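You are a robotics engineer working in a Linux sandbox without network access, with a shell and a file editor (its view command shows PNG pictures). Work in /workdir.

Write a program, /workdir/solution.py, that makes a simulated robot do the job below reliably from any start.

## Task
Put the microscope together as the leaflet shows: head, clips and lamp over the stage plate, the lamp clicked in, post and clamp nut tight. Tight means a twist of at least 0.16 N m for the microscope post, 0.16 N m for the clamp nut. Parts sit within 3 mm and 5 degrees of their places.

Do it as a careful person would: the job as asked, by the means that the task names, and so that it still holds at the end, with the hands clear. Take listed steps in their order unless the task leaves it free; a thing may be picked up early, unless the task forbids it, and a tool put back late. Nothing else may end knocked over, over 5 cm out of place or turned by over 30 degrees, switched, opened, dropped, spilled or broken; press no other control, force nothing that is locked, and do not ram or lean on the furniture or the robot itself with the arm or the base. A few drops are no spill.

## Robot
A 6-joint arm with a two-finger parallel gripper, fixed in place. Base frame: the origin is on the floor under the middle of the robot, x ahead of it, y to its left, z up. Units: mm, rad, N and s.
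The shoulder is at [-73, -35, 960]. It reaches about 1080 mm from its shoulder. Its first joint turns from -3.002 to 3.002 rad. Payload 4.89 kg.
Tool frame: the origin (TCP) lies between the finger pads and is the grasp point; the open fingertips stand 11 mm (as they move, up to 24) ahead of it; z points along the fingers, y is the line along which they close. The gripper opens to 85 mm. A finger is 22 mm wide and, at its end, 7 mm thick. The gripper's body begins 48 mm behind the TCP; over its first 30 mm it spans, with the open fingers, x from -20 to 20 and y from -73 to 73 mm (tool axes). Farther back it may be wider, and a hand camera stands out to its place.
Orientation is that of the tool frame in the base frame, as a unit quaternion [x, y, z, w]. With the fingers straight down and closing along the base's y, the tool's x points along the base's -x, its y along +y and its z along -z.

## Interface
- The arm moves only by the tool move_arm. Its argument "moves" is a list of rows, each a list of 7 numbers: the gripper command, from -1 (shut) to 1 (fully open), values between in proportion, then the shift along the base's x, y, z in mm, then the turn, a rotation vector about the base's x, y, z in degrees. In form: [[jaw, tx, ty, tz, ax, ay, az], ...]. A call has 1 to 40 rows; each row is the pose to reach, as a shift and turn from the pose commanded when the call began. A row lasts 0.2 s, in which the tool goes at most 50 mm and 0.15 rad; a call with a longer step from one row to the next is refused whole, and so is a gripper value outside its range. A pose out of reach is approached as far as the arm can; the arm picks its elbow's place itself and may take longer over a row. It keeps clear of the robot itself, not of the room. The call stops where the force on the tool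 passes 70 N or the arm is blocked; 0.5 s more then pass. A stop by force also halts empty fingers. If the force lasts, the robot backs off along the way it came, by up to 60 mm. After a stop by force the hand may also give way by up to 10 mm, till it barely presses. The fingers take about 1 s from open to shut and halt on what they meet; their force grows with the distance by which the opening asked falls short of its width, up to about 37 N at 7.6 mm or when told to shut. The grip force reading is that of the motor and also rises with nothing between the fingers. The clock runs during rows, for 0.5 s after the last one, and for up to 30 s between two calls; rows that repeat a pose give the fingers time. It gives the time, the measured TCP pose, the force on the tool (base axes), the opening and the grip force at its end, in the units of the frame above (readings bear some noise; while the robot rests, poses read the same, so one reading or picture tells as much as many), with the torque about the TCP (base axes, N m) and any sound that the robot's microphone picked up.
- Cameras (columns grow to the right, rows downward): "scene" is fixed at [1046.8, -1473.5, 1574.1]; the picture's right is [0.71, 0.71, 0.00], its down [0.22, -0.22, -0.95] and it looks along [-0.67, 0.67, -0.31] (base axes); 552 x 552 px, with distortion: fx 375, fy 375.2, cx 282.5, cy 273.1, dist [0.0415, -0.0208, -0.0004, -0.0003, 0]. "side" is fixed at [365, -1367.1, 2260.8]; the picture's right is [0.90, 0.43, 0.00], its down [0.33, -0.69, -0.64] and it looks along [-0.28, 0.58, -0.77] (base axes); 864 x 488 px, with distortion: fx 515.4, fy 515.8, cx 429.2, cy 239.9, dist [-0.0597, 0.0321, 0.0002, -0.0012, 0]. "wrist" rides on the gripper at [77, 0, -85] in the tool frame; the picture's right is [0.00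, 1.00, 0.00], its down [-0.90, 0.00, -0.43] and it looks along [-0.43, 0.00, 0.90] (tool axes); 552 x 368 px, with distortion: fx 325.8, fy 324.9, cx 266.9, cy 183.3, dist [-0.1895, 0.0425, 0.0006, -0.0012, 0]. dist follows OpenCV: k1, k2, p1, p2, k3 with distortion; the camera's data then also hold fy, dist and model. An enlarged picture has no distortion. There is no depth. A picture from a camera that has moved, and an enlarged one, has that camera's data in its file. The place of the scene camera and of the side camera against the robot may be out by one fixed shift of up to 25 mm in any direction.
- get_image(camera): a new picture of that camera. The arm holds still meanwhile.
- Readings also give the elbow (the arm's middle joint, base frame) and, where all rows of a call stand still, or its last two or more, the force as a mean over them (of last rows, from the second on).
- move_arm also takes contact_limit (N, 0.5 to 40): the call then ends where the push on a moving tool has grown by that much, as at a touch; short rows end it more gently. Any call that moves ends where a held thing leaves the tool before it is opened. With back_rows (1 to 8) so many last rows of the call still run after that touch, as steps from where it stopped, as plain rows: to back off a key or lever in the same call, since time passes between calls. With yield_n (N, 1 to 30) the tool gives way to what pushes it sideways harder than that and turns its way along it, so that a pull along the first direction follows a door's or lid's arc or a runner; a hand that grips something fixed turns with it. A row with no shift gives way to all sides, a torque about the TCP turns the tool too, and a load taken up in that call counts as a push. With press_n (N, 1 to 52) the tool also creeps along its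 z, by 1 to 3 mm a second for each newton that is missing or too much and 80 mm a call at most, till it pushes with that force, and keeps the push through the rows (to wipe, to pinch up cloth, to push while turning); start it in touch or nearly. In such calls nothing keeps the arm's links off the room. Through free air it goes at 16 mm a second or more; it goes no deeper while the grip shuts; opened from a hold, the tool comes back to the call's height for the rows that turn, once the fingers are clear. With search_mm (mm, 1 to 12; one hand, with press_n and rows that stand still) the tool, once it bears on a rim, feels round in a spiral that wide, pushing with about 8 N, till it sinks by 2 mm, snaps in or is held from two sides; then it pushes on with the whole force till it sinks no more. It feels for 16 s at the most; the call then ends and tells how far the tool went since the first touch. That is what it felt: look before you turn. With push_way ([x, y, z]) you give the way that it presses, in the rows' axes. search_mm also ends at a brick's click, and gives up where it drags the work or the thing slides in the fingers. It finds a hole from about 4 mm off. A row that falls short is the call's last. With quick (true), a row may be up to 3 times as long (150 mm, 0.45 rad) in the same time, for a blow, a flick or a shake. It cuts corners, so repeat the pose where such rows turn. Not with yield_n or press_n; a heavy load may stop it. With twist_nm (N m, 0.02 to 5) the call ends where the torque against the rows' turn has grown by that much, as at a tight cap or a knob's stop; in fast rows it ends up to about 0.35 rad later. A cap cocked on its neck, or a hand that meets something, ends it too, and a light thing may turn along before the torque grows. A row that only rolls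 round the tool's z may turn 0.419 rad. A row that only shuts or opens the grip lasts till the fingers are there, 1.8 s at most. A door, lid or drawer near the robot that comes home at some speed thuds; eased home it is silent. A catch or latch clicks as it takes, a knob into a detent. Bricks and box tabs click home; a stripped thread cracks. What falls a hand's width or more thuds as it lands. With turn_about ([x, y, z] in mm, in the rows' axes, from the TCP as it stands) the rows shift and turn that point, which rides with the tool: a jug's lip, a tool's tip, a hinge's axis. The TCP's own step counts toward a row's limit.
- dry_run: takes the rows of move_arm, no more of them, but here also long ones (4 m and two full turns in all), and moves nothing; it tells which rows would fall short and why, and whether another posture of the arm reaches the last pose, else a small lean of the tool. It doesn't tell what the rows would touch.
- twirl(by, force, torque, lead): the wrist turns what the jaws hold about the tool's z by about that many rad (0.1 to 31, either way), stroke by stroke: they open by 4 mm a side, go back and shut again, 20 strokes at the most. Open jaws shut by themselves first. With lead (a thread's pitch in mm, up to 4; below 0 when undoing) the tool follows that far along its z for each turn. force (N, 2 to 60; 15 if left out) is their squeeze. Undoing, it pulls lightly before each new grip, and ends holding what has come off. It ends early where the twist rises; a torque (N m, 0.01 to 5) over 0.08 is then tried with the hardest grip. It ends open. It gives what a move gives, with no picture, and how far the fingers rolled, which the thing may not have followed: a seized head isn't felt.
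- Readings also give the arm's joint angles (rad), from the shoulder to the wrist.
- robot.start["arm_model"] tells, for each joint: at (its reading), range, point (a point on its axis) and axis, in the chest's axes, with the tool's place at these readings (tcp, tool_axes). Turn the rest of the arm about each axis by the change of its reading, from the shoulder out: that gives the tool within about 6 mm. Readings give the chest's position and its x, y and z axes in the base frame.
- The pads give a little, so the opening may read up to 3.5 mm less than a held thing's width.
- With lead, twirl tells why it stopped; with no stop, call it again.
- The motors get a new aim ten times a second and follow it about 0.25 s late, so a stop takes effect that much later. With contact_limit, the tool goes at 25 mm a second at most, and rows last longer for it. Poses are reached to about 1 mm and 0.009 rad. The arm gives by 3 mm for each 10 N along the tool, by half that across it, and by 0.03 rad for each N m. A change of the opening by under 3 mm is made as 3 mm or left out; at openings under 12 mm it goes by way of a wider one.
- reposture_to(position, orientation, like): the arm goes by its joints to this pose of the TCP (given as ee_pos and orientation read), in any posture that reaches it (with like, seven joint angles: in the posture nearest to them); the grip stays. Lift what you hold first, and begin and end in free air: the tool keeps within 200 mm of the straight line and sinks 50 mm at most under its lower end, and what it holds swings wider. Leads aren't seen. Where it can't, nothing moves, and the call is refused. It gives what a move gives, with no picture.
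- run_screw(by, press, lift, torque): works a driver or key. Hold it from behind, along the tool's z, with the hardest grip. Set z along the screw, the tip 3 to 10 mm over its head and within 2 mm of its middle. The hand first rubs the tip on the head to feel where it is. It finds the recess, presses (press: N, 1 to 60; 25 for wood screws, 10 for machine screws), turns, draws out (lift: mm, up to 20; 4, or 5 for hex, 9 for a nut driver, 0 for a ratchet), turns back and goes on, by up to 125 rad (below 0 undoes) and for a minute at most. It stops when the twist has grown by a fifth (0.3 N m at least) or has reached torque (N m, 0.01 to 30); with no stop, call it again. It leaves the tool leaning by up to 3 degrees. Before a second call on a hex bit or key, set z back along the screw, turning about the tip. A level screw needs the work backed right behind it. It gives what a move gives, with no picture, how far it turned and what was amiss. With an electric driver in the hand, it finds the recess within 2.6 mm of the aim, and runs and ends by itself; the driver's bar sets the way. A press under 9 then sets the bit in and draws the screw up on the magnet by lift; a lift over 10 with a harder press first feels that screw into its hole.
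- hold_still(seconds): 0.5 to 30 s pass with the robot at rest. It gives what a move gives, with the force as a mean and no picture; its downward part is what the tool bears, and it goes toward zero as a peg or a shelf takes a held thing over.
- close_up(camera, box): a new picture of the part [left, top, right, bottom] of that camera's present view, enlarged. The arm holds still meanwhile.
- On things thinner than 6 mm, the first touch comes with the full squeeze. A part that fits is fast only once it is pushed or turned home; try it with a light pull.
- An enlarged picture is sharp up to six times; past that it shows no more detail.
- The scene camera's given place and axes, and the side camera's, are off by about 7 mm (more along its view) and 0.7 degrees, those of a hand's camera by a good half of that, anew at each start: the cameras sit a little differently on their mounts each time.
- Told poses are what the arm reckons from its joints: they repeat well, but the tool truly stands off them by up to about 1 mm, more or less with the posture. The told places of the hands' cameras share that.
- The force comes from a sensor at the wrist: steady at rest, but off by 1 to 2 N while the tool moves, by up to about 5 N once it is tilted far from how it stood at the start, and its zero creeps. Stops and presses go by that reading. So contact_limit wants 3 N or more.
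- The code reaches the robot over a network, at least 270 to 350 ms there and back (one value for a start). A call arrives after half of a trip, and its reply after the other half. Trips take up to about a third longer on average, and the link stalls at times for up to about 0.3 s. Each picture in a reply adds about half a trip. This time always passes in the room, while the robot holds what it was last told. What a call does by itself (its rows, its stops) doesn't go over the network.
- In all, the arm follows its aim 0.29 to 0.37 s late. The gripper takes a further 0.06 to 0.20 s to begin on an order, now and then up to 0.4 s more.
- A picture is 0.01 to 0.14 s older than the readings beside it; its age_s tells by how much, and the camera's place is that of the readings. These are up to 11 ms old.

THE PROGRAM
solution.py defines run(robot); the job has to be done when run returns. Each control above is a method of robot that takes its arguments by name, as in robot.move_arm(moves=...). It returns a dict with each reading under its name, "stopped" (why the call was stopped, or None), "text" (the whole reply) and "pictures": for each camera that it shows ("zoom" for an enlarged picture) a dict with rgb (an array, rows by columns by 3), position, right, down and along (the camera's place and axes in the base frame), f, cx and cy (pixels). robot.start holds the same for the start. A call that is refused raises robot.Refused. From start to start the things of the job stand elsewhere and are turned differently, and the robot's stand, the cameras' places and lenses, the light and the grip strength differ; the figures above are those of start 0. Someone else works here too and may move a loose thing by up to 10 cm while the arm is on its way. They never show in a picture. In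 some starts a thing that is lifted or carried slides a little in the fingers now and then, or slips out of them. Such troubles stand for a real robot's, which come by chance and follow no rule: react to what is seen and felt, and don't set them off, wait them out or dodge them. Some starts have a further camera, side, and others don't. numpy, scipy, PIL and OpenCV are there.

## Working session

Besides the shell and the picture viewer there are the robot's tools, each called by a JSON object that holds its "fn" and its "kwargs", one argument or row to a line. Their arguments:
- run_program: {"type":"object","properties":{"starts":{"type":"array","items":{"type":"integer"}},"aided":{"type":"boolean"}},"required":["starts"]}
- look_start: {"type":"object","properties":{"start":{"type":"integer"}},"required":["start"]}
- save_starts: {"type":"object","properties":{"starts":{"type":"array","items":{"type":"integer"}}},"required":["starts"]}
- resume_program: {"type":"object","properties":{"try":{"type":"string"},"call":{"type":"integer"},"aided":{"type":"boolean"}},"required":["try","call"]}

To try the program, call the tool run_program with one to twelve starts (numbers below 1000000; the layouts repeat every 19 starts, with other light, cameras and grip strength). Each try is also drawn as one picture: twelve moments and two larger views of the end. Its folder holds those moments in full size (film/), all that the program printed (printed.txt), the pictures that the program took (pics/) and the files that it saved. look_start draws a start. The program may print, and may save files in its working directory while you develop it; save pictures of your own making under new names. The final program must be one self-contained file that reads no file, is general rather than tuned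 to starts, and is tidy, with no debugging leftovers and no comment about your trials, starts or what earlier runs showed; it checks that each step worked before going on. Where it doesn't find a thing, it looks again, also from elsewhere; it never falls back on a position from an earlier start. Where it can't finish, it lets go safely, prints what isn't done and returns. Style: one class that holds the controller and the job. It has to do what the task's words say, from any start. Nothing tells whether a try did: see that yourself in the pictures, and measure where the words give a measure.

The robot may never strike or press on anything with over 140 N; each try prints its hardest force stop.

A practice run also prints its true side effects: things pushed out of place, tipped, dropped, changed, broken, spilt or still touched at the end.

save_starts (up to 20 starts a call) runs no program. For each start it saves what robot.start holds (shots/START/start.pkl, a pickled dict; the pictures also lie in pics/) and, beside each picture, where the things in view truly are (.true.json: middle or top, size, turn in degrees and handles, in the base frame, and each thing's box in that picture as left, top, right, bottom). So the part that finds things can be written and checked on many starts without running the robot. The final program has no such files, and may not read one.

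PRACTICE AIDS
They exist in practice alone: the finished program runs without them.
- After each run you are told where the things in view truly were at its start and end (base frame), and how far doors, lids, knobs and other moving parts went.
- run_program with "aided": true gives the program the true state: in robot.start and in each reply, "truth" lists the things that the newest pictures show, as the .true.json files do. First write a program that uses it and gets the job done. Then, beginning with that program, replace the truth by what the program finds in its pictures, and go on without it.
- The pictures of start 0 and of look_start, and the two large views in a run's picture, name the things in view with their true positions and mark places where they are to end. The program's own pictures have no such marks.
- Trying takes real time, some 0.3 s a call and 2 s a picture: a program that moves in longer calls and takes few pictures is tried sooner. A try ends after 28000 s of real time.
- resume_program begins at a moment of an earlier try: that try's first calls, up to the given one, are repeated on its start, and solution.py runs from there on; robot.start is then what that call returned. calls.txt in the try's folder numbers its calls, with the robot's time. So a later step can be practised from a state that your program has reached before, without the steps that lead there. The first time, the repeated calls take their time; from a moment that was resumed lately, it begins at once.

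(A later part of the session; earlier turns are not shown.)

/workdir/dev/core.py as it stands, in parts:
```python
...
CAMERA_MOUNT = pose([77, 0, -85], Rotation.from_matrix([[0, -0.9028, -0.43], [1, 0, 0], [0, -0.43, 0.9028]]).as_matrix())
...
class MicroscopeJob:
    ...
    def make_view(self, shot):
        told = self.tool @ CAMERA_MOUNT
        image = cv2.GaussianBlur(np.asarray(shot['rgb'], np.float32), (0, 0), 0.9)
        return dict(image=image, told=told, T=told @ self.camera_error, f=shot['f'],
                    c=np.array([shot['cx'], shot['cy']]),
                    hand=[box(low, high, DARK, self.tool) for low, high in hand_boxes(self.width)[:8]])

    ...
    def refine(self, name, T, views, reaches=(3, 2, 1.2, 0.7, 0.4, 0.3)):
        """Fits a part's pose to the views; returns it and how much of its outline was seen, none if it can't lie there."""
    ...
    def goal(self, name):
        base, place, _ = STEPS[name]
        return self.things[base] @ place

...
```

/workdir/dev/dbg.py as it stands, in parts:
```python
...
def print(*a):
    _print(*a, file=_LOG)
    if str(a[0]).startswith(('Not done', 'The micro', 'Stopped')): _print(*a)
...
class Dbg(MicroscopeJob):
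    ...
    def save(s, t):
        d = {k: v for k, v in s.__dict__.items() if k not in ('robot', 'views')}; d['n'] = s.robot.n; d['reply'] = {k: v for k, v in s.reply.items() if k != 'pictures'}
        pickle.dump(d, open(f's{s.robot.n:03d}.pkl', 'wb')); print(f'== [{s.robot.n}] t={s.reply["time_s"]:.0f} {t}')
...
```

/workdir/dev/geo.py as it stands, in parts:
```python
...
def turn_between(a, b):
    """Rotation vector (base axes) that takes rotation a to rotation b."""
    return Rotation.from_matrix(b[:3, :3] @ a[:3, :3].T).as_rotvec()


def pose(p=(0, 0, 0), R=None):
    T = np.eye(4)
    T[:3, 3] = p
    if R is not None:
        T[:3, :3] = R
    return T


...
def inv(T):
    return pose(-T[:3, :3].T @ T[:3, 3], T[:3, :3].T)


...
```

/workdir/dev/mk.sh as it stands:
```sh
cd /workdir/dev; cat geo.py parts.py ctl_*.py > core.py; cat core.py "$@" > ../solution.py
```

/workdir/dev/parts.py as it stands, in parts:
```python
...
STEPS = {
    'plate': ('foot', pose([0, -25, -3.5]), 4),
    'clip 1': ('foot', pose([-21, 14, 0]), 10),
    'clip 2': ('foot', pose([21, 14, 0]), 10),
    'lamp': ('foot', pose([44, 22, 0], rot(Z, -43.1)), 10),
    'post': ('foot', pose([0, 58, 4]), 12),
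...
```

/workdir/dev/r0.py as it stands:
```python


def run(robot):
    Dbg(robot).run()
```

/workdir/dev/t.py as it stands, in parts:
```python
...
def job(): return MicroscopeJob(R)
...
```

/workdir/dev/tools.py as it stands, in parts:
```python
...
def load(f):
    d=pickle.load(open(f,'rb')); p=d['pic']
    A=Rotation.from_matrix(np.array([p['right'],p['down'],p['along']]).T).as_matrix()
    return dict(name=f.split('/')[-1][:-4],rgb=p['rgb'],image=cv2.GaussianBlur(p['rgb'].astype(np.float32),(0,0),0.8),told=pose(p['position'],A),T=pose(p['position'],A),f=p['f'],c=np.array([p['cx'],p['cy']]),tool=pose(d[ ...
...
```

```bash
cd /workdir/dev; mkdir -p bak9; cp *.py bak9/; cp ../solution.py bak9/solution_final049.py; sh mk.sh dbg.py r0.py; cat ctl_4.py
```

```text
    # ---------------------------------------------------------------- keeping clear

    def obstacles(self, *without):
        return np.vstack([self.cloud(name) for name in self.things if name not in without and name != self.held])

    def ground(self, T):
        """The height of what lies under T: a tray's floor or the bench."""
        trays = [self.things[name] for name in TRAYS if name in self.things]
        return self.floor + 4 * any(np.all(np.abs((inv(P) @ T)[:2, 3]) < [155, 120]) for P in trays)

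    def elbow_room(self, T, boxes):
        """The least of the reach to spare, the wrist's gap to bench and parts, and the gap to the leaflet."""
        _, joints, spare = self.posture(T)
        corners = apply(T, corners_of(boxes))
        x, y, z = apply(inv(self.things['foot']), np.vstack([corners, joints])).T
        radius = np.r_[np.zeros(len(corners)), [WRIST_RADIUS] * len(joints)]
        leaflet = np.max([0.9 * (LEAFLET_DISTANCE + 0.5 * z - y), z - 270, np.abs(x) - 330], axis=0) - radius
        gaps = [joints[:, 2].min() - self.floor - 25]
        if gaps[0] < 320:
            gaps += [np.linalg.norm(joints - apply(P, MIDDLES[kind_of(name)]), axis=1).min() - RADII[kind_of(name)]
                     for name, P in self.things.items() if name in STEPS and name != self.held]
        return min(spare + 10, leaflet.min(), min(gaps) - WRIST_RADIUS)

    def clearance(self, T, cloud):
        """The gap in mm between the hand at T, with what it holds, and everything else."""
        bodies = [(T, hand_boxes(self.width))]
        if self.held:
            load = CLOUDS[kind_of(self.held)]
            bodies.append((T @ self.grasp, np.array([[load.min(axis=0), load.max(axis=0)]])))
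        least = min(30, self.elbow_room(*bodies[0]))
        for P, boxes in bodies:
            p = apply(inv(P), cloud)
            p = p[p[:, 2] < boxes[:, 1, 2].max() + 30]
            p = p[np.all((p > boxes[:, 0].min(axis=0) - 30) & (p < boxes[:, 1].max(axis=0) + 30), axis=1)]
            gaps = np.linalg.norm(np.clip(p, boxes[:, :1], boxes[:, 1:]) - p, axis=2)
            least = min(gaps.min(initial=least), apply(P, corners_of(boxes))[:, 2].min() - self.floor - 4)
        return least

    def backed(self, T):
        """T drawn back along the fingers till the hand is in the clear."""
        cloud = self.obstacles()[::2]
        ways = [T @ pose(-back * Z) for back in range(30, 111, 10)]
        return max(ways, key=lambda U: min(12, self.clearance(U, cloud)))

    def raised(self, T, height):
        """T brought up to this height, and in toward the shoulder as far as the reach asks."""
        T = pose([*T[:2, 3], max(height, T[2, 3])], T[:3, :3])
        inward = unit((self.shoulder - T[:3, 3]) * [1, 1, 0])
        for _ in range(30):
            if self.posture(T)[2] > 3:
                break
            T = pose(5 * inward) @ T
        return T

    def travel(self, goal):
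        """Goes to goal, up and over whatever stands in the way."""
        cloud = self.obstacles()[::3]
        best = (-np.inf, None)
        for rise in (None, 0, 25, 50, 80, 110, 150, 200, 260, 330):
            stops = [self.tool, goal]
            if rise is not None:
                stops[1:1] = [self.raised(T, max(self.tool[2, 3], goal[2, 3]) + rise) for T in stops]
            middle = stops[len(stops) // 2 - 1:][:2]
            gap = min(self.clearance(T, cloud) for T in middle[:1] + self.between(*middle, 20))
            if gap > best[0]:
                best = (gap, stops)
            if gap >= 12:
                break
        gap, stops = best
        if gap < 3:
            raise Trouble('there is no free way for the hand')
        step = 30 if self.held else 45
        if not self.follow([T for a, b in zip(stops, stops[1:]) for T in self.between(a, b, step) + [b]], settle=1):
            raise Trouble('the arm was stopped on its way')

    def look(self, points, count=2, distance=230, without=()):
        """Views of these points from count well spread places that the hand can take."""
        centre = (points.min(axis=0) + points.max(axis=0)) / 2
        radius = np.linalg.norm(points - centre, axis=1).max() + 8
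        bearing = np.degrees(np.arctan2(*(centre - self.shoulder)[1::-1]))
        cloud, blockers = self.obstacles()[::3], self.shapes_near(centre, 160, without)
        points = points[::1 + len(points) // 150]
        places = []
        for turn, slant, farther in itertools.product(range(-120, 121, 30), (8, 24, 38, 52), (0, 70)):
            T = self.viewpoint(centre, distance + farther, bearing + turn, slant)
            if self.clearance(T, cloud) > 14:
                eye = apply(T, CAMERA_MOUNT[:3, 3])
                seen = np.mean(cast(blockers, eye, points)[0] > 0.99)
                places.append((T, unit(eye - centre), seen - abs(slant - 24) / 150 - abs(turn) / 900 - farther / 300))
        if not places:
            raise Trouble('there is no place to look from')
        chosen = []
        for _ in range(count):
            chosen.append(max(places, key=lambda place: place[2] + min(
                [0.8] + [np.arccos(min(1, place[1] @ other[1])) + 0.1 * np.linalg.norm(turn_between(place[0], other[0]))
                         for other in chosen])))
        way = sorted((place[0] for place in chosen), key=lambda T: self.posture(T)[0][3])
        roll = self.posture(self.tool)[0][3]
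        if abs(self.posture(way[-1])[0][3] - roll) < abs(self.posture(way[0])[0][3] - roll):
            way.reverse()
        views = []
        for T in way:
            self.travel(T)
            views.append(self.picture(centre, radius))
        return views

    # ---------------------------------------------------------------- choosing a grip

    @staticmethod
    def grips(kind, T, makeshifts):
        """Ways to grip a part: the tool's pose in its frame with the fingertips on its axis, and the strip gripped."""
        found = []
        for i, (frame, low, high, width, turns) in enumerate(GRIPS[kind] + MAKESHIFTS[kind] * makeshifts):
            makeshift = i >= len(GRIPS[kind])
            up = (T @ frame)[2, :3]
            if LEVEL in turns:
                level_turn = np.degrees(np.arctan2(up[1], up[0]))
                turns = turns[:-1] + [level_turn, level_turn + 180] * bool(abs(up[2]) < 0.7)
            heights = np.linspace(low - 5, high + 5, 5) if makeshift else low + np.arange(0.15, 1.1, 0.3) * (high - low)
            for turn, lean, height in itertools.product(turns, np.arange(-180, 180, 7.5), heights):
                G = frame @ pose(height * Z, rot(Z, turn) @ rot(Y, lean) @ DOWN) @ pose(-tip(width) * Z)
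                strip = apply(inv(G) @ frame, np.outer(np.arange(low, high, 0.5), Z))
                strip = strip[np.abs(strip[:, 0]) < 10, 2] - tip(width)
                depth = min(strip.max() + 8 * abs(np.sin(np.radians(lean))), strip.min() + 32)
                if abs(lean) > 5 or height == heights[0]:
                    grip = dict(G=G, width=width, lean=lean, strip=strip, depth=depth, firm=width > 8 and not makeshift)
                    found.append(dict(grip, least=grip_cost(grip, depth)))
        return found

    def room(self, T, width, play, cloud):
        """How far the hand at T can go on along its z, opened by play a side and as far from all beside it."""
        boxes = hand_boxes(width)
        low, high = boxes[:, 0, :2] - play * 0.7, boxes[:, 1, :2] + play * 0.7
        low[:3, 1], high[4:7, 1] = width / 2 + 0.5, -width / 2 - 0.5
        high[:4, 1] += play
        low[4:8, 1] -= play
        low[8:], high[8:], boxes[8:, 1, 2] = boxes[8:, 0, :2] - 8, boxes[8:, 1, :2] + 8, boxes[8:, 1, 2] + 6
        x, y, z = apply(inv(T), cloud).T
        near = (np.abs(y) < high[:, 1].max()) & (z < np.where(np.abs(x) < 25, 65, -25))
        x, y, z = x[near], y[near], z[near]
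        inside = (x > low[:, :1]) & (x < high[:, :1]) & (y > low[:, 1:]) & (y < high[:, 1:])
        ahead = np.where(inside, z - boxes[:, 1, 2:], 40).min(initial=40)
        opened = apply(T, corners_of(hand_boxes(width + 2 * play)) + (tip(width) - tip(width + 2 * play)) * Z)
        return min(ahead, (opened[:, 2].min() - self.ground(T)) / -T[2, 2]) - 1.3 / -T[2, 2]

    def station(self, name, T, grips, aim='floor'):
        """A place where a part may be taken or put: its poses there, what is near, and how each grip would lean."""
        kind = kind_of(name)
        cloud = self.obstacles(name)
        away = np.linalg.norm(cloud[:, :2] - T[:2, 3], axis=1)
        cloud = cloud[(away < 160 + 2 * (cloud[:, 2] - self.floor)) & ((away < 65) | (np.arange(len(cloud)) % 3 == 0))]
        poses = np.array(spins(kind, T))
        tools = np.einsum('sij,gjk->gsik', poses[:, :3, :3], np.array([grip['G'][:3, :3] for grip in grips]))
        up = tools[..., 2, :]
        lean = (np.arccos(np.clip(-up[..., 2], -1, 1)) / 0.8) ** 2 + (up[..., 1] / 0.3) ** 2
        lean[(up[..., 2] > -0.4) | (np.abs(up[..., 1]) > 0.45)] = np.inf
        for tool in self.failed_grips:
            if np.linalg.norm(tool[:3, 3] - T[:3, 3]) < 2 * RADII[kind] + 20:
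                lean += 1.5 * (np.einsum('gsik,ik->gs', tools, tool[:3, :3]) > 2.8)
        if aim == 'goal':
            lean += np.array([[np.inf if not grip['firm'] or kind in SCREWED and grip['lean']
                               else (grip['lean'] / (40 if kind == 'lamp' else 20)) ** 2] for grip in grips])
        shifts = [0 * Z, 30 * Z] + [-36 * T[:3, 2] - 6 * Z] * (aim == 'flip')
        return dict(name=name, aim=aim, poses=poses, shifts=shifts, cloud=np.vstack([cloud, cloud[::3] - 15 * Z]),
                    lean=lean, known={}, reached=False)

    @staticmethod
    def blocks_sight(cloud, tool, target):
        """Whether a point of the cloud stands in the camera's line of sight to target."""
        way = unit(apply(tool, CAMERA_MOUNT[:3, 3]) - target)
        offsets = cloud[cloud[:, 2] > target[2] + 15] - target
        return np.any(np.sum(offsets ** 2, axis=1) - (offsets @ way) ** 2 < 50)

    def option(self, station, grips, i):
        """The best way to have the part in grip i at a station: cost, depth, play and the part's pose."""
        if i not in station['known']:
            grip, kind, ways = grips[i], kind_of(station['name']), []
            for P, lean in zip(station['poses'], station['lean'][i]):
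                if lean < np.inf:
                    tool = P @ grip['G']
                    spare = min(self.elbow_room(pose(shift) @ tool, hand_boxes(60)) for shift in station['shifts'])
                    if spare > 12:
                        blind = self.blocks_sight(station['cloud'], tool, apply(P, MIDDLES[kind]))
                        ways.append((lean + 6 / spare + 0.1 * self.posture(tool)[0][3] ** 2 + 1.5 * blind, P))
            best = (np.inf, (np.inf, 0, 0, None))
            for (cost, P), (play, risk) in itertools.product(sorted(ways, key=lambda way: way[0]), PLAYS):
                if cost + risk + grip['least'] < best[0] - 0.1:
                    near = np.vstack([station['cloud'], apply(P, CLOUDS[kind][::2])])
                    depth = min(self.room(P @ grip['G'], grip['width'], play, near), grip['depth'])
                    if cost + risk + grip_cost(grip, depth) < best[0]:
                        best = (cost + risk + grip_cost(grip, depth), (cost + risk, depth, play, P))
            station['known'][i] = best[1]
        return station['known'][i]

    def link(self, a, b, grips, limit):
        """The best move of a part from station a to b in one grip, if there is one that costs less than limit."""
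        bounds = a['lean'].min(axis=1) + b['lean'].min(axis=1) + [grip['least'] for grip in grips]
        best = None
        for i in np.argsort(bounds):
            if bounds[i] >= limit - 0.3:
                break
            take = self.option(a, grips, i)
            if take[0] + b['lean'][i].min() + grip_cost(grips[i], take[1]) < limit:
                put = self.option(b, grips, i)
                depth = min(take[1], put[1])
                cost = take[0] + put[0] + grip_cost(grips[i], depth)
                if cost < limit:
                    limit = cost
                    best = dict(grips[i], name=b['name'], aim=b['aim'], cost=cost, G=grips[i]['G'] @ pose(depth * Z),
                                depth=depth, take=take[3], take_play=take[2], put=put[3], put_play=put[2])
        return best

    def lay_bys(self, name, rests, shun=None):
        """Poses in which a part may be set down, in these rests, at the freest spot of each tray."""
        kind, cloud = kind_of(name), self.obstacles(name)[::2]
        poses = []
        for tray_pose in (self.things[tray_name] for tray_name in TRAYS if tray_name in self.things):
            spots = apply(tray_pose, list(itertools.product(range(-100, 101, 10), range(-60, 61, 10), [0])))
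            gaps = np.linalg.norm(spots[:, None, :2] - cloud[:, :2], axis=2)
            free = (gaps - 0.4 * (cloud[:, 2] - self.floor)).min(axis=1)
            far = np.maximum(0, np.linalg.norm((spots - self.shoulder)[:, :2], axis=1) - 720)
            if shun is not None:
                free[np.linalg.norm((spots - shun)[:, :2], axis=1) < 125] = -np.inf
            best = spots[np.argmax(free - far / 5)]
            for rest in rests if free.max() > -np.inf else ():
                alike = kind in ROUND and abs(rest[2, 2]) > 0.99
                poses += [pose(best, rot(Z, yaw)) @ rest for yaw in range(0, 360, 360 if alike else 30)]
        plan = KDTree(cloud[:, :2])
        return [P for P in poses if plan.query(apply(P, CLOUDS[kind][::3])[:, :2])[0].min() > 6]

    def ends(self, name, goal):
        """Where the way of a part ends for now: at goal or, for one that lies badly, where it is turned over."""
        kind, tilt = kind_of(name), tilt_of(self.things[name])
        if kind == 'clip' and tilt > 125:
            return [(P, 'flip') for P in self.lay_bys(name, [pose(-28 * Y) @ resting(kind, rot(X, FLIP_ANGLE), 6)])]
        if kind in TOPPLES and tilt > TOPPLES[kind][0]:
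            return [(P, 'floor') for P in self.lay_bys(name, TOPPLES[kind][1])]
        return [(goal, 'goal')]

    def stopovers(self, name):
        """Where a part may be set down on its way, no less upright than it is."""
        rests = [rest for rest in floor_rests(kind_of(name)) if rest[2, 2] > self.things[name][2, 2] - 0.2]
        places = [(P, 'floor') for P in self.lay_bys(name, rests)]
        if name == 'lamp' and 'optics-tray' in self.things:
            holder = self.things['optics-tray'] @ pose(LAMP_HOLDER)
            places += [(holder @ pose(R=rot(Z, yaw)), 'holder') for yaw in range(0, 360, 30)]
        return places

    def route(self, name, goal, limit):
        """The first move of the shortest way for a part toward goal, in moves that each cost less than limit."""
        grips = self.grips(kind_of(name), self.things[name], limit > EASY)
        ends = [self.station(name, P, grips, aim) for P, aim in self.ends(name, goal)]
        reached = [(0.0, self.station(name, self.things[name], grips), None)]
        best, total = None, np.inf
        for count in range(4):
            if count == 1:
                unreached = [self.station(name, P, grips, aim) for P, aim in self.stopovers(name)]
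            if count:
                before, reached = sorted(reached, key=lambda way: way[0]), []
                for (cost, a, first), b in itertools.product(before, unreached):
                    move = not b['reached'] and self.link(a, b, grips, min(limit, total - 2))
                    if move:
                        b['reached'] = True
                        reached.append((cost + move['cost'] + 2 * (b['aim'] == 'holder'), b, first or move))
            for (cost, a, first), end in itertools.product(reached, ends):
                move = self.link(a, end, grips, min(limit, total - cost - 0.2))
                if move:
                    best, total = first or move, cost + move['cost']
            if total < (np.inf if count else 7):
                break
        return best

    def aside(self, name, shun, limit):
        """A move that sets a part down, as it lies, well away from the point shun, if there is one."""
        kind, T = kind_of(name), self.things[name]
        grips = self.grips(kind, T, limit > EASY)
        start, best = self.station(name, T, grips), None
        rests = [rest for rest in floor_rests(kind) if abs(rest[2, 2] - T[2, 2]) < 0.2]
        for P in self.lay_bys(name, rests + [resting(kind, T[:3, :3], 2)] * (limit > EASY), shun):
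            bound = best['cost'] - 0.2 if best else limit + 1.5
            best = self.link(start, self.station(name, P, grips), grips, bound) or best
        return best

    def plan(self, name, goal):
        """The next move to make for a part; where it is hemmed in, that of a loose neighbour."""
        move = self.route(name, goal, EASY)
        if move:
            return move
        here = self.cloud(name)[::4]
        gaps = {other: np.linalg.norm(self.cloud(other)[::4, None] - here, axis=2).min()
                for other in self.loose() if other != name}
        neighbours = sorted((other for other in gaps if gaps[other] < 60), key=gaps.get)
        for others in [[other] for other in neighbours] + [neighbours] * (len(neighbours) > 1):
            hidden = {other: self.things.pop(other) for other in others}
            helps = self.route(name, goal, EASY)
            self.things.update(hidden)
            for other in others if helps else ():
                self.locate(other)
                move = self.aside(other, here.mean(axis=0), EASY)
                if move:
                    return move
        move = self.route(name, goal, HARD) or self.aside(name, here.mean(axis=0), HARD)
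        if not move:
            raise Trouble('there is no way to grip it', weight=2)
        return move
```

{"fn": "run_program", "kwargs": {
  "starts": [213]
}}

```text
start 213: the program ran to its end; ended at 1200 s after 426 calls; force stops 0; side effects: none; picture: runs/050_start213/film.png
truly, at the start (base frame, mm): round stage plate middle [264.0, 801.0, 754.0], turned -34.0 degrees; stage clip middle [192.0, 737.0, 758.0], turned -34.0 degrees; stage clip middle [230.0, 711.0, 758.0], turned -34.0 degrees; stop ring middle [178.0, 793.0, 750.0], turned 131.0 degrees; focus arm middle [105.0, 861.0, 764.0], turned -34.0 degrees; microscope head middle [518.0, 338.0, 797.0], turned 20.0 degrees; eyepiece middle [380.0, 435.0, 766.0], turned -50.0 degrees; eyepiece middle [519.0, 454.0, 766.0], turned -49.0 degrees; spot lamp middle [449.0, 460.0, 752.0], turned -12.0 degrees; microscope post middle [203.0, 855.0, 811.0], turned -34.0 degrees; clamp nut middle [132.0, 750.0, 753.0], turned -34.0 degrees; microscope foot middle [357.0, 626.0, 759.0], turned -45.0 degrees; blue parts tray middle [168.0, 812.0, 748.0], turned -34.0 degrees
truly, at the end (base frame, mm): round stage plate middle [340.0, 608.0, 762.0], turned -69.0 degrees; stage clip middle [339.0, 637.0, 763.0], turned -45.0 degrees; stage clip middle [369.0, 607.0, 763.0], turned -45.0 degrees; stop ring middle [398.0, 666.0, 842.0], turned 97.0 degrees; focus arm middle [365.0, 633.0, 868.0], turned -45.0 degrees; microscope head middle [340.0, 608.0, 889.0], turned -46.0 degrees; eyepiece middle [310.0, 618.0, 937.0], turned -33.0 degrees; eyepiece middle [349.0, 578.0, 937.0], turned -39.0 degrees; spot lamp middle [393.0, 610.0, 788.0], turned -45.0 degrees; microscope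 post middle [398.0, 667.0, 833.0], turned -52.0 degrees; clamp nut middle [398.0, 667.0, 897.0], turned -172.0 degrees; microscope foot middle [357.0, 626.0, 759.0], turned -45.0 degrees; microscope leaflet middle [559.0, 796.0, 873.0], turned -49.0 degrees; blue parts tray middle [168.0, 812.0, 748.0], turned -34.0 degrees; blue parts tray middle [477.0, 406.0, 748.0], turned -50.0 degrees
The microscope is assembled.
```

```bash
cd /workdir/runs/049_start213; ls pics | grep png | awk -F_ '$1>=395 && $1<=500' | tr '\n' ' '; echo; cat > /tmp/m2.py <<'E'
import sys, glob, os
from PIL import Image, ImageDraw
d, lo, hi, out = sys.argv[1], int(sys.argv[2]), int(sys.argv[3]), sys.argv[4]
fs = [f for f in sorted(glob.glob(d+'/pics/*.png')) if lo <= int(os.path.basename(f).split('_')[0]) <= hi]
W,H=276,184; cols=6; rows=(len(fs)+cols-1)//cols
M=Image.new('RGB',(W*cols,H*rows))
for i,f in enumerate(fs):
    im=Image.open(f).convert('RGB').resize((W,H)); ImageDraw.Draw(im).text((3,3),os.path.basename(f)[:3],fill=(255,0,0)); M.paste(im,(W*(i%cols),H*(i//cols)))
M.save(out)
E
python3 /tmp/m2.py . 432 500 /tmp/m213.png; ls film
```

```text
395_zoom.png 397_zoom.png 399_zoom.png 401_zoom.png 404_zoom.png 406_zoom.png 408_zoom.png 410_zoom.png 413_zoom.png 416_zoom.png 419_zoom.png 420_zoom.png 426_zoom.png 429_zoom.png 431_zoom.png 433_zoom.png 435_zoom.png 437_zoom.png 440_zoom.png 443_zoom.png 446_zoom.png 447_zoom.png 455_zoom.png 457_zoom.png 459_zoom.png 461_zoom.png 463_zoom.png 465_zoom.png 467_zoom.png 469_zoom.png 471_zoom.png 473_zoom.png 477_zoom.png 480_zoom.png 485_zoom.png 487_zoom.png 489_zoom.png 491_zoom.png 493_zoom.png 495_zoom.png 497_zoom.png 499_zoom.png 
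00_0s.png
01_59s.png
02_113s.png
03_193s.png
04_271s.png
05_504s.png
06_699s.png
07_1095s.png
08_1291s.png
09_1606s.png
10_1881s.png
11_2204s.png
```

View /tmp/m213.png

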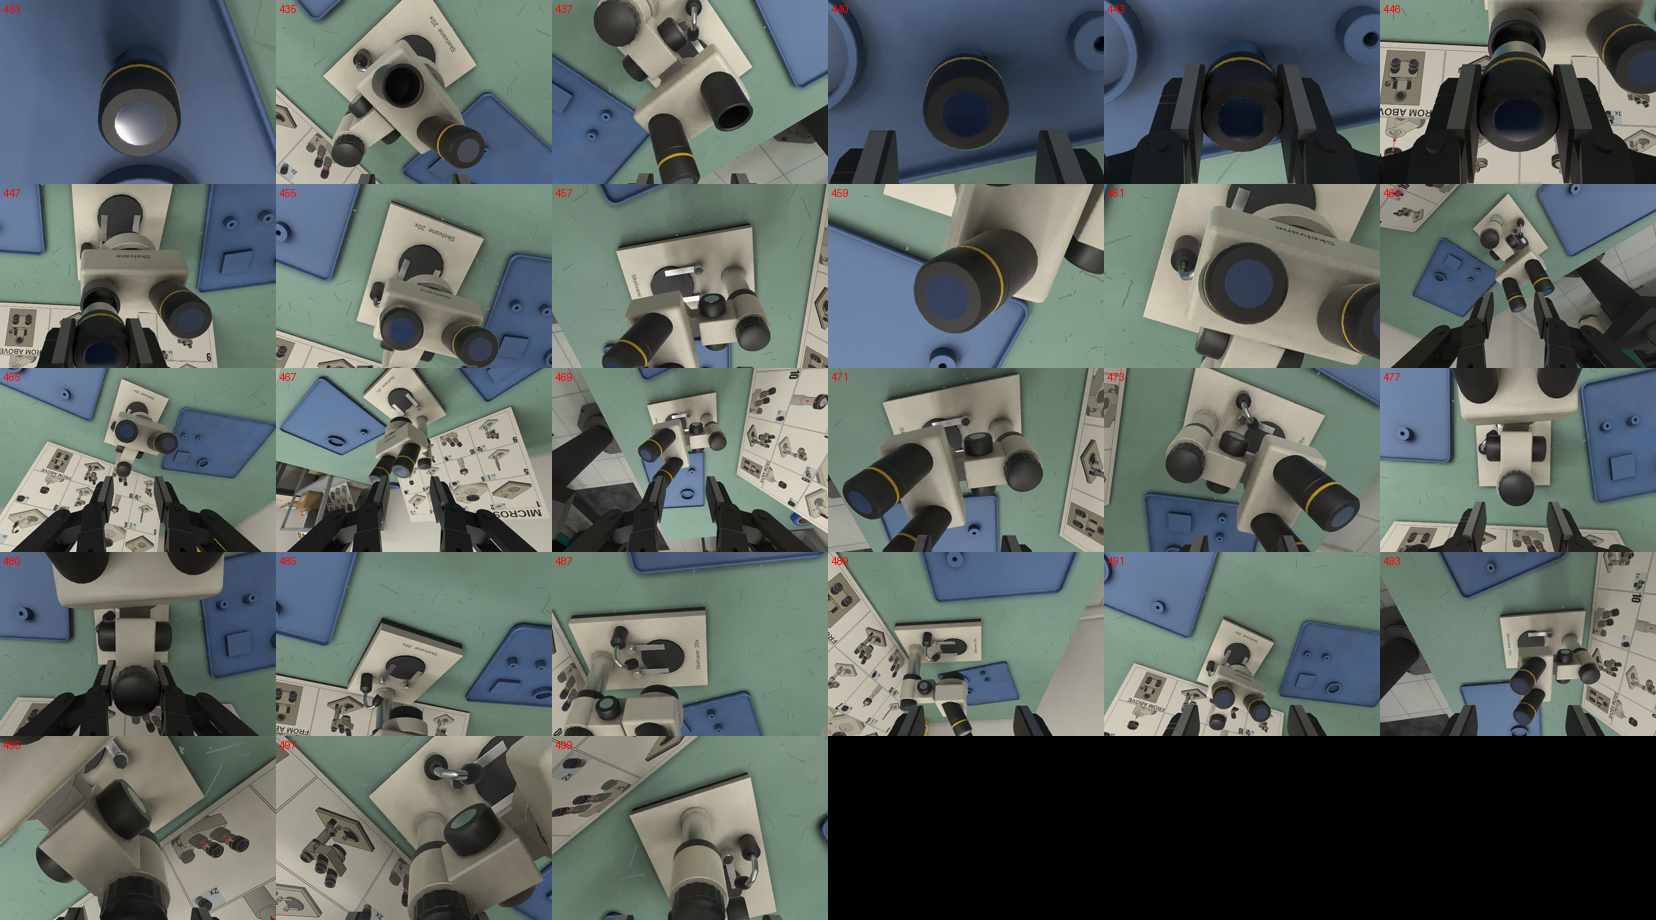

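```bash
cd /workdir/dev; sed -n '/^STEPS/,$p' parts.py | head -90; cat ../runs/049_start213/pics/471_zoom.json; ls ../runs/050_start213/s*.pkl; cat vw.py | head -40; tail -40 ../runs/050_start213/log.txt | cut -c1-160
```

```text
STEPS = {
    'plate': ('foot', pose([0, -25, -3.5]), 4),
    'clip 1': ('foot', pose([-21, 14, 0]), 10),
    'clip 2': ('foot', pose([21, 14, 0]), 10),
    'lamp': ('foot', pose([44, 22, 0], rot(Z, -43.1)), 10),
    'post': ('foot', pose([0, 58, 4]), 12),
    'ring': ('foot', pose([0, 58, 74]), 64),
    'arm': ('foot', pose([0, 58, 86]), 52),
    'nut': ('foot', pose([0, 58, 126.5]), 12),
    'head': ('arm', pose([0, -83, -12]), 38),
    'eyepiece 1': ('head', TUBES[0] @ pose([0, 0, -20]), 20),
    'eyepiece 2': ('head', TUBES[1] @ pose([0, 0, -20]), 20),
}
ROUND = ('plate', 'post', 'ring', 'nut', 'eyepiece')
TRAYS = ('stand-tray', 'optics-tray')
SCREWED = ('post', 'nut')
FASTENED = ('lamp', 'post', 'nut')
SHORT = {'plate': 0.8, 'lamp': 1.0, 'post': 5.4, 'nut': 7.4}  # how far above its place a part is first borne
PLAYS = ((6, 0), (3.5, 1), (2, 3))  # the gap between each open finger and the part, and what it costs
EASY, HARD = 7.5, 15  # the most that a move may cost: as a rule, and as a last resort
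HEAD_PLAY = 0.6  # degrees about the post that the head goes before the arm follows
PLATE_DROP = 3.0  # the plate's recess leaves too little to grip, so it is let go above its place
PARTS = ('head', 'arm', 'plate', 'post', 'eyepiece 1', 'eyepiece 2', 'ring', 'nut', 'lamp', 'clip 1', 'clip 2')


def kind_of(name):
    return name.split()[0]


def floor_rests(kind):
    """The rests of a part that need no holder."""
    return [rest for rest in RESTS[kind] if apply(rest, CLOUDS[kind])[:, 2].min() < 1]


def any_rests(kind):
    """Poses of a part with any side up, as when it leans on something."""
    if kind in ROUND:
        return [resting(kind, rot(X, tilt)) for tilt in range(0, 91 if kind in ('plate', 'ring') else 181, 10)]
    return [resting(kind, rot(X, tilt) @ rot(Z, way)) for tilt in range(0, 181, 18)
            for way in np.linspace(0, 360, 1 + int(19 * np.sin(np.radians(tilt))), endpoint=False)]


def apart(kind, a, b):
    """How far two poses of a part differ, in mm and in degrees; a round part may be turned about its axis."""
    middle = MIDDLES[kind]
    cosine = a[:3, 2] @ b[:3, 2] if kind in ROUND else (np.trace(a[:3, :3].T @ b[:3, :3]) - 1) / 2
    return np.linalg.norm(apply(a, middle) - apply(b, middle)), np.degrees(np.arccos(np.clip(cosine, -1, 1)))


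def spins(kind, T):
    """The poses that a part at T can't be told from; for a round part, the first has its y level."""
    if kind not in ROUND:
        return [T]
    start = np.degrees(np.arctan2(T[2, 1], T[2, 0]))
    return [T @ pose(R=rot(Z, start + turn)) for turn in range(0, 360, 20)]


def grip_cost(grip, depth):
    """How poor a grip is when the fingertips go this far past the part's axis: by the length that the pads hold."""
    held = 0.5 * np.count_nonzero(grip['strip'] < depth - 0.7)
    return 14 / held + 6 / max(grip['width'], 2) if held >= 2 else np.inf


class Trouble(Exception):
    """A step that did not go as it should; the greater its weight, the less often it is tried again."""

    def __init__(self, what, weight=1):
        super().__init__(what)
        self.weight = weight
{"position": [313.6, 706.7, 1069.2], "right": [0.8266, 0.5627, -0.002], "down": [0.4657, -0.6821, 0.5637], "along": [0.316, -0.4669, -0.826], "f": 449.5, "cx": 269.3, "cy": 281.9, "age_s": 0.115}../runs/050_start213/s030.pkl
../runs/050_start213/s054.pkl
../runs/050_start213/s078.pkl
../runs/050_start213/s102.pkl
../runs/050_start213/s141.pkl
../runs/050_start213/s195.pkl
../runs/050_start213/s219.pkl
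../runs/050_start213/s243.pkl
../runs/050_start213/s319.pkl
../runs/050_start213/s323.pkl
../runs/050_start213/s359.pkl
../runs/050_start213/s363.pkl
../runs/050_start213/s391.pkl
from t import *
import sys
j=job(); ims=[]
d=sys.argv[1]; ov=sys.argv[2]=='1'
for a in sys.argv[3:]:
  for f in sorted(glob.glob(f'/workdir/runs/{d}/v{a}*.pkl')):
    D=pickle.load(open(f,'rb')); v=ld(j,f,True); th=dict(D['things'])
    if D['held']: th[D['held']]=j.tool@D['grasp']
    sh=[s for k,T in th.items() for s in placed(SHAPES[kind_of(k)],T)]
    ims.append(lab(draw(v,sh if ov else None,v['hand'],gap=2),v['name']))
sheet(ims,n=3 if len(ims)!=4 else 2,sc=1 if len(ims)<10 else 0.8)
[359] inspect ring 0.93 GOAL [ 0.  -0.3  0.6] [ 1.3  0.9 97.3]
[359] inspect nut 0.88 GOAL [ 0.1  0.1 -0.8] [ 0.1 -1.   0.1]
[359] inspect head 0.79 GOAL [-0.4  0.4 -0.7] [ 0.3  0.1 -0.2]
== [359] t=1042 arm
[363] measure arm 0.69 GOAL [0.2 0.4 0.1] [-0.1  0.3  0.1]
== [363] t=1054 eyepiece 1
[369] measure eyepiece 1 0.90 [0.6 0.3 0. ] [-0. -0.  0.] at [379.8 434.3 767.7] tilt 0
[373] measure head 0.74 GOAL [ 0.   0.4 -0.7] [ 0.4 -0.2 -0.5]
[373] plan eyepiece 1 goal cost 1.3 lean (7 18) w 29 held 20.0 play 6 6
[376] before eyepiece 1 0.78 [-0.4  0.3  0.1] [  0.1   0.  -78.3] at [379.6 433.8 767.9] tilt 0
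[377] down eyepiece 1 0.00 [-0.4 -0.  -0.8] [-0.1 -0.   0.4] F=[1.2 0.1 0.7]
[379] shut eyepiece 1 0.84 [-0.  -0.2  0.2] [-0.2  0.1 -0.3] w=28.3
[382] grasp eyepiece 1 0.85 [ 0. -0. -0.] [ 0. -0.  0.] w=28.3
[383] base head 0.65 [0.4 0.1 0. ] [0.  0.  0.4] at [340.1 606.5 888.7] tilt 0
[384] touch eyepiece 1 1.33 [0.6 0.4 1.3] [-0.1 -0.2  0.5] F=[-1.3  0.1  1.4]
[391] measure eyepiece 1 0.85 GOAL [0.1 1.  1. ] [-0.6 -0.8 90.2]
== [391] t=1120 eyepiece 2
[395] measure eyepiece 2 0.92 [-0.2  0.1  1. ] [-0. -0. -0.] at [518.3 453.3 768. ] tilt 0
[399] measure head 0.74 GOAL [-0.1  0.6 -1.2] [ 0.2 -0.4 -1.6]
[399] plan eyepiece 2 goal cost 1.3 lean (8 18) w 29 held 20.0 play 6 6
[402] before eyepiece 2 0.80 [-0.1 -0.2 -0. ] [  -0.    -0.1 -126.4] at [518.5 453.5 767.9] tilt 0
[403] down eyepiece 2 0.00 [ 0.2 -0.5 -0.4] [ 0.1 -0.   0.1] F=[1.5 0.5 0.8]
[405] shut eyepiece 2 0.87 [ 0.1 -0.1  0.2] [-0.2  0.2 -0.2] w=28.7
[408] grasp eyepiece 2 0.85 [-0.1  0.  -0. ] [-0.1 -0.  -0.1] w=28.7
[409] base head 0.66 [0.4 0.3 0. ] [0. 0. 0.] at [340.1 607.1 888.1] tilt 0
[410] touch eyepiece 2 2.12 [-0.1 -0.2  2.1] [-0.1  0.1 -0.1] F=[-0.2 -0.2  0.9]
[417] measure eyepiece 2 0.88 GOAL [0.3 0.3 1.5] [ 0.2 -0.3 89.8]
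[425] foot foot 0.95 [-0.1  0.  -0. ] [-0.   0.  -0.1] at [357.2 625.  759.1] tilt 0
[425] inspect plate 0.69 GOAL [ 0.  -0.8  0.3] [ 3.5  1.1 97.7]
[425] inspect clip 1 0.82 GOAL [-0.1 -0.4  2.2] [ 1.6 -0.1 -0.1]
[425] inspect clip 2 0.88 GOAL [ 0.3 -0.6  0.6] [-0.5  1.   0.2]
[425] inspect lamp 0.81 GOAL [ 0.3 -1.6 -0.2] [-3.7 -0.7  0.5]
[425] inspect post 0.71 GOAL [1.2 0.8 0.2] [-0.4  0.3  0. ]
[425] inspect ring 0.96 GOAL [0.6 0.2 1. ] [-0.6 -0.9 97.4]
[425] inspect nut 0.80 GOAL [ 0.1 -0.2 -0.8] [-1.5  0.4 -0.3]
[425] inspect head 0.73 GOAL [ 0.4  1.6 -0.3] [ 1.3 -0.6 -1.5]
[425] inspect arm 0.73 GOAL [ 0.5  0.2 -0.9] [-0.1  0.5 -0.1]
[425] inspect eyepiece 1 0.82 GOAL [-0.1 -0.1  1.1] [ 1.1  0.2 92. ]
[425] inspect eyepiece 2 0.77 GOAL [0.6 0.3 1.1] [ 0.3 -0.8 89.7]
The microscope is assembled.
```

```bash
cd /workdir/dev; cat t.py | head -50; cat > a42.py <<'E'
from t import *
import json
from PIL import Image
j=job()
d=pickle.load(open('/workdir/runs/050_start213/s391.pkl','rb'))
for k in ('camera_error','white','floor','things','done','fastened'): setattr(j,k,d[k])
j.corrections=dict.fromkeys(STEPS,0); j.held=None; j.failed_grips=[]
j.things['eyepiece 2']=j.goal('eyepiece 2'); j.done=list(STEPS)
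def view(n):
    f=f'/workdir/runs/049_start213/pics/{n}_zoom'; J=json.load(open(f+'.json'))
    R=np.c_[J['right'],J['down'],J['along']]; R=Rotation.from_matrix(R).as_matrix()
    j.tool=pose(J['position'],R)@inv(CAMERA_MOUNT); j.width=45
    return j.make_view(dict(rgb=np.array(Image.open(f+'.png').convert('RGB')),f=J['f'],cx=J['cx'],cy=J['cy']))
def rel(A,B):
    D=inv(A)@B; return f'{D[:3,3].round(1)} {np.degrees(turn_between(pose(),D)).round(1)}'
for ns in ([455,457],[463,465,467,469],[471,473]):
    vs=[view(n) for n in ns]
    for name in ('arm','head','nut','ring'):
        T,s=j.refine(name,j.things[name],vs)
        print(ns,name,round(s,2),rel(j.goal(name),T))
E
python3 a42.py
```

```text
from core import *
import pickle, glob, time
np.set_printoptions(suppress=True,precision=2,linewidth=200)
class R: start=pickle.load(open('/workdir/shots/0/start.pkl','rb'))
def job(): return MicroscopeJob(R)
def ld(j,f,err=False):
    d=pickle.load(open(f,'rb')); j.tool=pose(d['p'],d['R']); j.width=d['w']
    if err: j.camera_error=d['err']
    v=MicroscopeJob.make_view(j,d['pic']); v['rgb']=d['pic']['rgb']; v['ee']=j.tool; v['name']=f.split('/')[-1][:-4]; v['truth']=d.get('truth'); return v
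def draw(view,shapes,others=[],sc=1,gap=1.5,im=None,col=(255,0,0)):
    im=cv2.resize(view['rgb'],None,fx=sc,fy=sc,interpolation=cv2.INTER_CUBIC) if im is None else im[::-1,::-1].copy()
    if shapes:
        P,uv,n=seen_edges(view,shapes,others,gap)
        for u in uv: cv2.circle(im,tuple(np.round(((u+.5)*sc-.5)*16).astype(int)),9,col,-1,cv2.LINE_AA,4)
    return im[::-1,::-1]
def sheet(ims,out='/workdir/pics/m1.png',n=3,sc=1):
    H=max(i.shape[0] for i in ims);W=max(i.shape[1] for i in ims)
    M=np.zeros((H*((len(ims)+n-1)//n),W*n,3),np.uint8)
    for k,i in enumerate(ims): M[k//n*H:k//n*H+i.shape[0],k%n*W:k%n*W+i.shape[1]]=i
    cv2.imwrite(out,cv2.resize(M[...,::-1],None,fx=sc,fy=sc,interpolation=cv2.INTER_AREA))
def lab(im,t):
    im=im.copy(); cv2.putText(im,str(t),(4,18),0,0.6,(255,255,0),2); return im
def yaw(T): return np.degrees(np.arctan2(T[1,0],T[0,0]))
FOOT={0:(286,696),1:(251,661),11:(251,661),2:(357,555),3:(357,555),4:(357,626),7:(357,626),5:(322,661),10:(322,661),14:(322,661),6:(545,290),8:(322,590),9:(322,732),12:(251,590),15:(251,590),13:(286,555),16:(595,340)}
def true_foot(n): n%=19; return pose([*FOOT[n],762],rot(Z,-90 if n in (6,16) else -45))
import json
def truth(n):
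    out=[]
    for f in glob.glob(f'/workdir/shots/{n%19}/pics/*.true.json'):
        for x in json.load(open(f))['things']:
            if not any(o['name']==x['name'] and o['centre']==x['centre'] for o in out): out.append(x)
    return out
def cal(j,n,run='008'):
    j.camera_error=pose()
    vs=[ld(j,f) for f in sorted(glob.glob(f'/workdir/runs/{run}_start{n}/v*_F.pkl'))]
    T,s,cam,sh=fit(SHAPES['foot'],true_foot(n),vs,reaches=(12,8,5,3,2,1.2,.8,.5,.3,.3),slack=(20,20,20,.01,.01,5),camera=pose())
    j.camera_error=cam; j.foot=T
    return T
def views(j,n,tag,run='008'): return [ld(j,f) for f in sorted(glob.glob(f'/workdir/runs/{run}_start{n}/v*_{tag}.pkl'))]
def setup(j,n,run='008'):
    F=cal(j,n,run); j.things={'foot':F}; j.floor=F[2,3]-22
    P=apply(F,[[45,-40,0],[-45,-40,0],[-40,40,0],[0,25,0],[35,50,0]])
    j.white=np.median([sample(v['image'],project(v,P)[None])[0] for v in views(j,n,'F',run)],axis=(0,1))/[1,.97,.88]
    j.log=[]
    return F
[455, 457] arm 0.67 [-0.5  1.7  1.3] [ 0.9  0.6 -2.1]
[455, 457] head 0.65 [-3.1  2.   0.8] [ 0.9 -0.5  2.9]
[455, 457] nut 0.91 [ 0.1  1.2 -0.2] [ 0.1  0.9 -0. ]
[455, 457] ring 0.98 [-0.7  0.9  0.4] [ 2.6  4.1 97.2]
[463, 465, 467, 469] arm 0.68 [-1.   1.2  0.4] [ 0.4  1.6 -2.2]
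[463, 465, 467, 469] head 0.7 [-2.8  2.1  0.4] [ 1.1 -0.7  2.6]
[463, 465, 467, 469] nut 0.8 [-0.7  0.7  0.1] [-0.7 -0.1 -0.1]
[463, 465, 467, 469] ring 0.81 [-0.7  0.9  1.3] [ 3.1  1.  97.3]
[471, 473] arm 0.69 [-0.8  1.2  0.3] [-0.1  0.7 -1.9]
[471, 473] head 0.54 [-2.7  3.1 -1.5] [2.8 0.1 2.4]
[471, 473] nut 0.88 [-0.5  0.6  0.2] [-1.2 -1.3 -0.2]
[471, 473] ring 0.94 [-1.1  0.3  2. ] [ 1.2  4.8 97.2]
```

```bash
cd /workdir/runs; grep -l "come free" */log.txt */printed.txt 2>/dev/null; for f in $(grep -l "come free" */log.txt); do echo == $f; grep -B6 -A6 "come free" $f | cut -c1-170 | head -40; done | head -120
```

```text
021_start54/log.txt
021_start54/printed.txt
049_start213/printed.txt
== 021_start54/log.txt
[308] measure arm 0.74 [ 0.  -0.2  1.6] [-0.   0.2  0.1] at [579.1 660.1 763.1] tilt 0
[308] plan arm goal cost 1.7 lean (0 0) w 67 held 11.5 play 6 6
[311] before arm 0.74 [-0.9 -0.1  0. ] [-0.1 -0.1  0.1] at [579.1 661.  763.2] tilt 0
[312] down arm 0.00 [ 0.5 -0.  -0.4] [ 0.4 -0.1  0. ] F=[0.8 0.5 1.2]
[314] shut arm 0.75 [-0.6 -0.5 -0.4] [-0.2 -0.1 -0. ] w=66.8
   [315] w=56.4 F=[ 0.4  0.6 -0.2] stopped in row 5: the held thing left the tool; the commanded pose is now the measured one
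arm: it does not come free
[323] search arm 0.51  at [589.5 663.3 762. ] tilt 0
[327] measure arm 0.72 [-0.1 -0.   1.2] [-0.1  0.1  0.1] at [589.5 663.3 763.3] tilt 0
[331] foot foot 0.93 [0.4 0.2 0. ] [ 0.   0.  -0.1] at [593.2 334.6 758.4] tilt 0
[331] plan arm goal cost 1.7 lean (0 0) w 67 held 11.5 play 6 6
[334] before arm 0.73 [-1.   0.2 -0. ] [-0.  -0.1  0.1] at [589.8 664.2 763.3] tilt 0
[335] down arm 0.00 [ 0.2 -0.2  0.2] [-0.  -0.1  0.3] F=[0.4 0.9 0.3]
```

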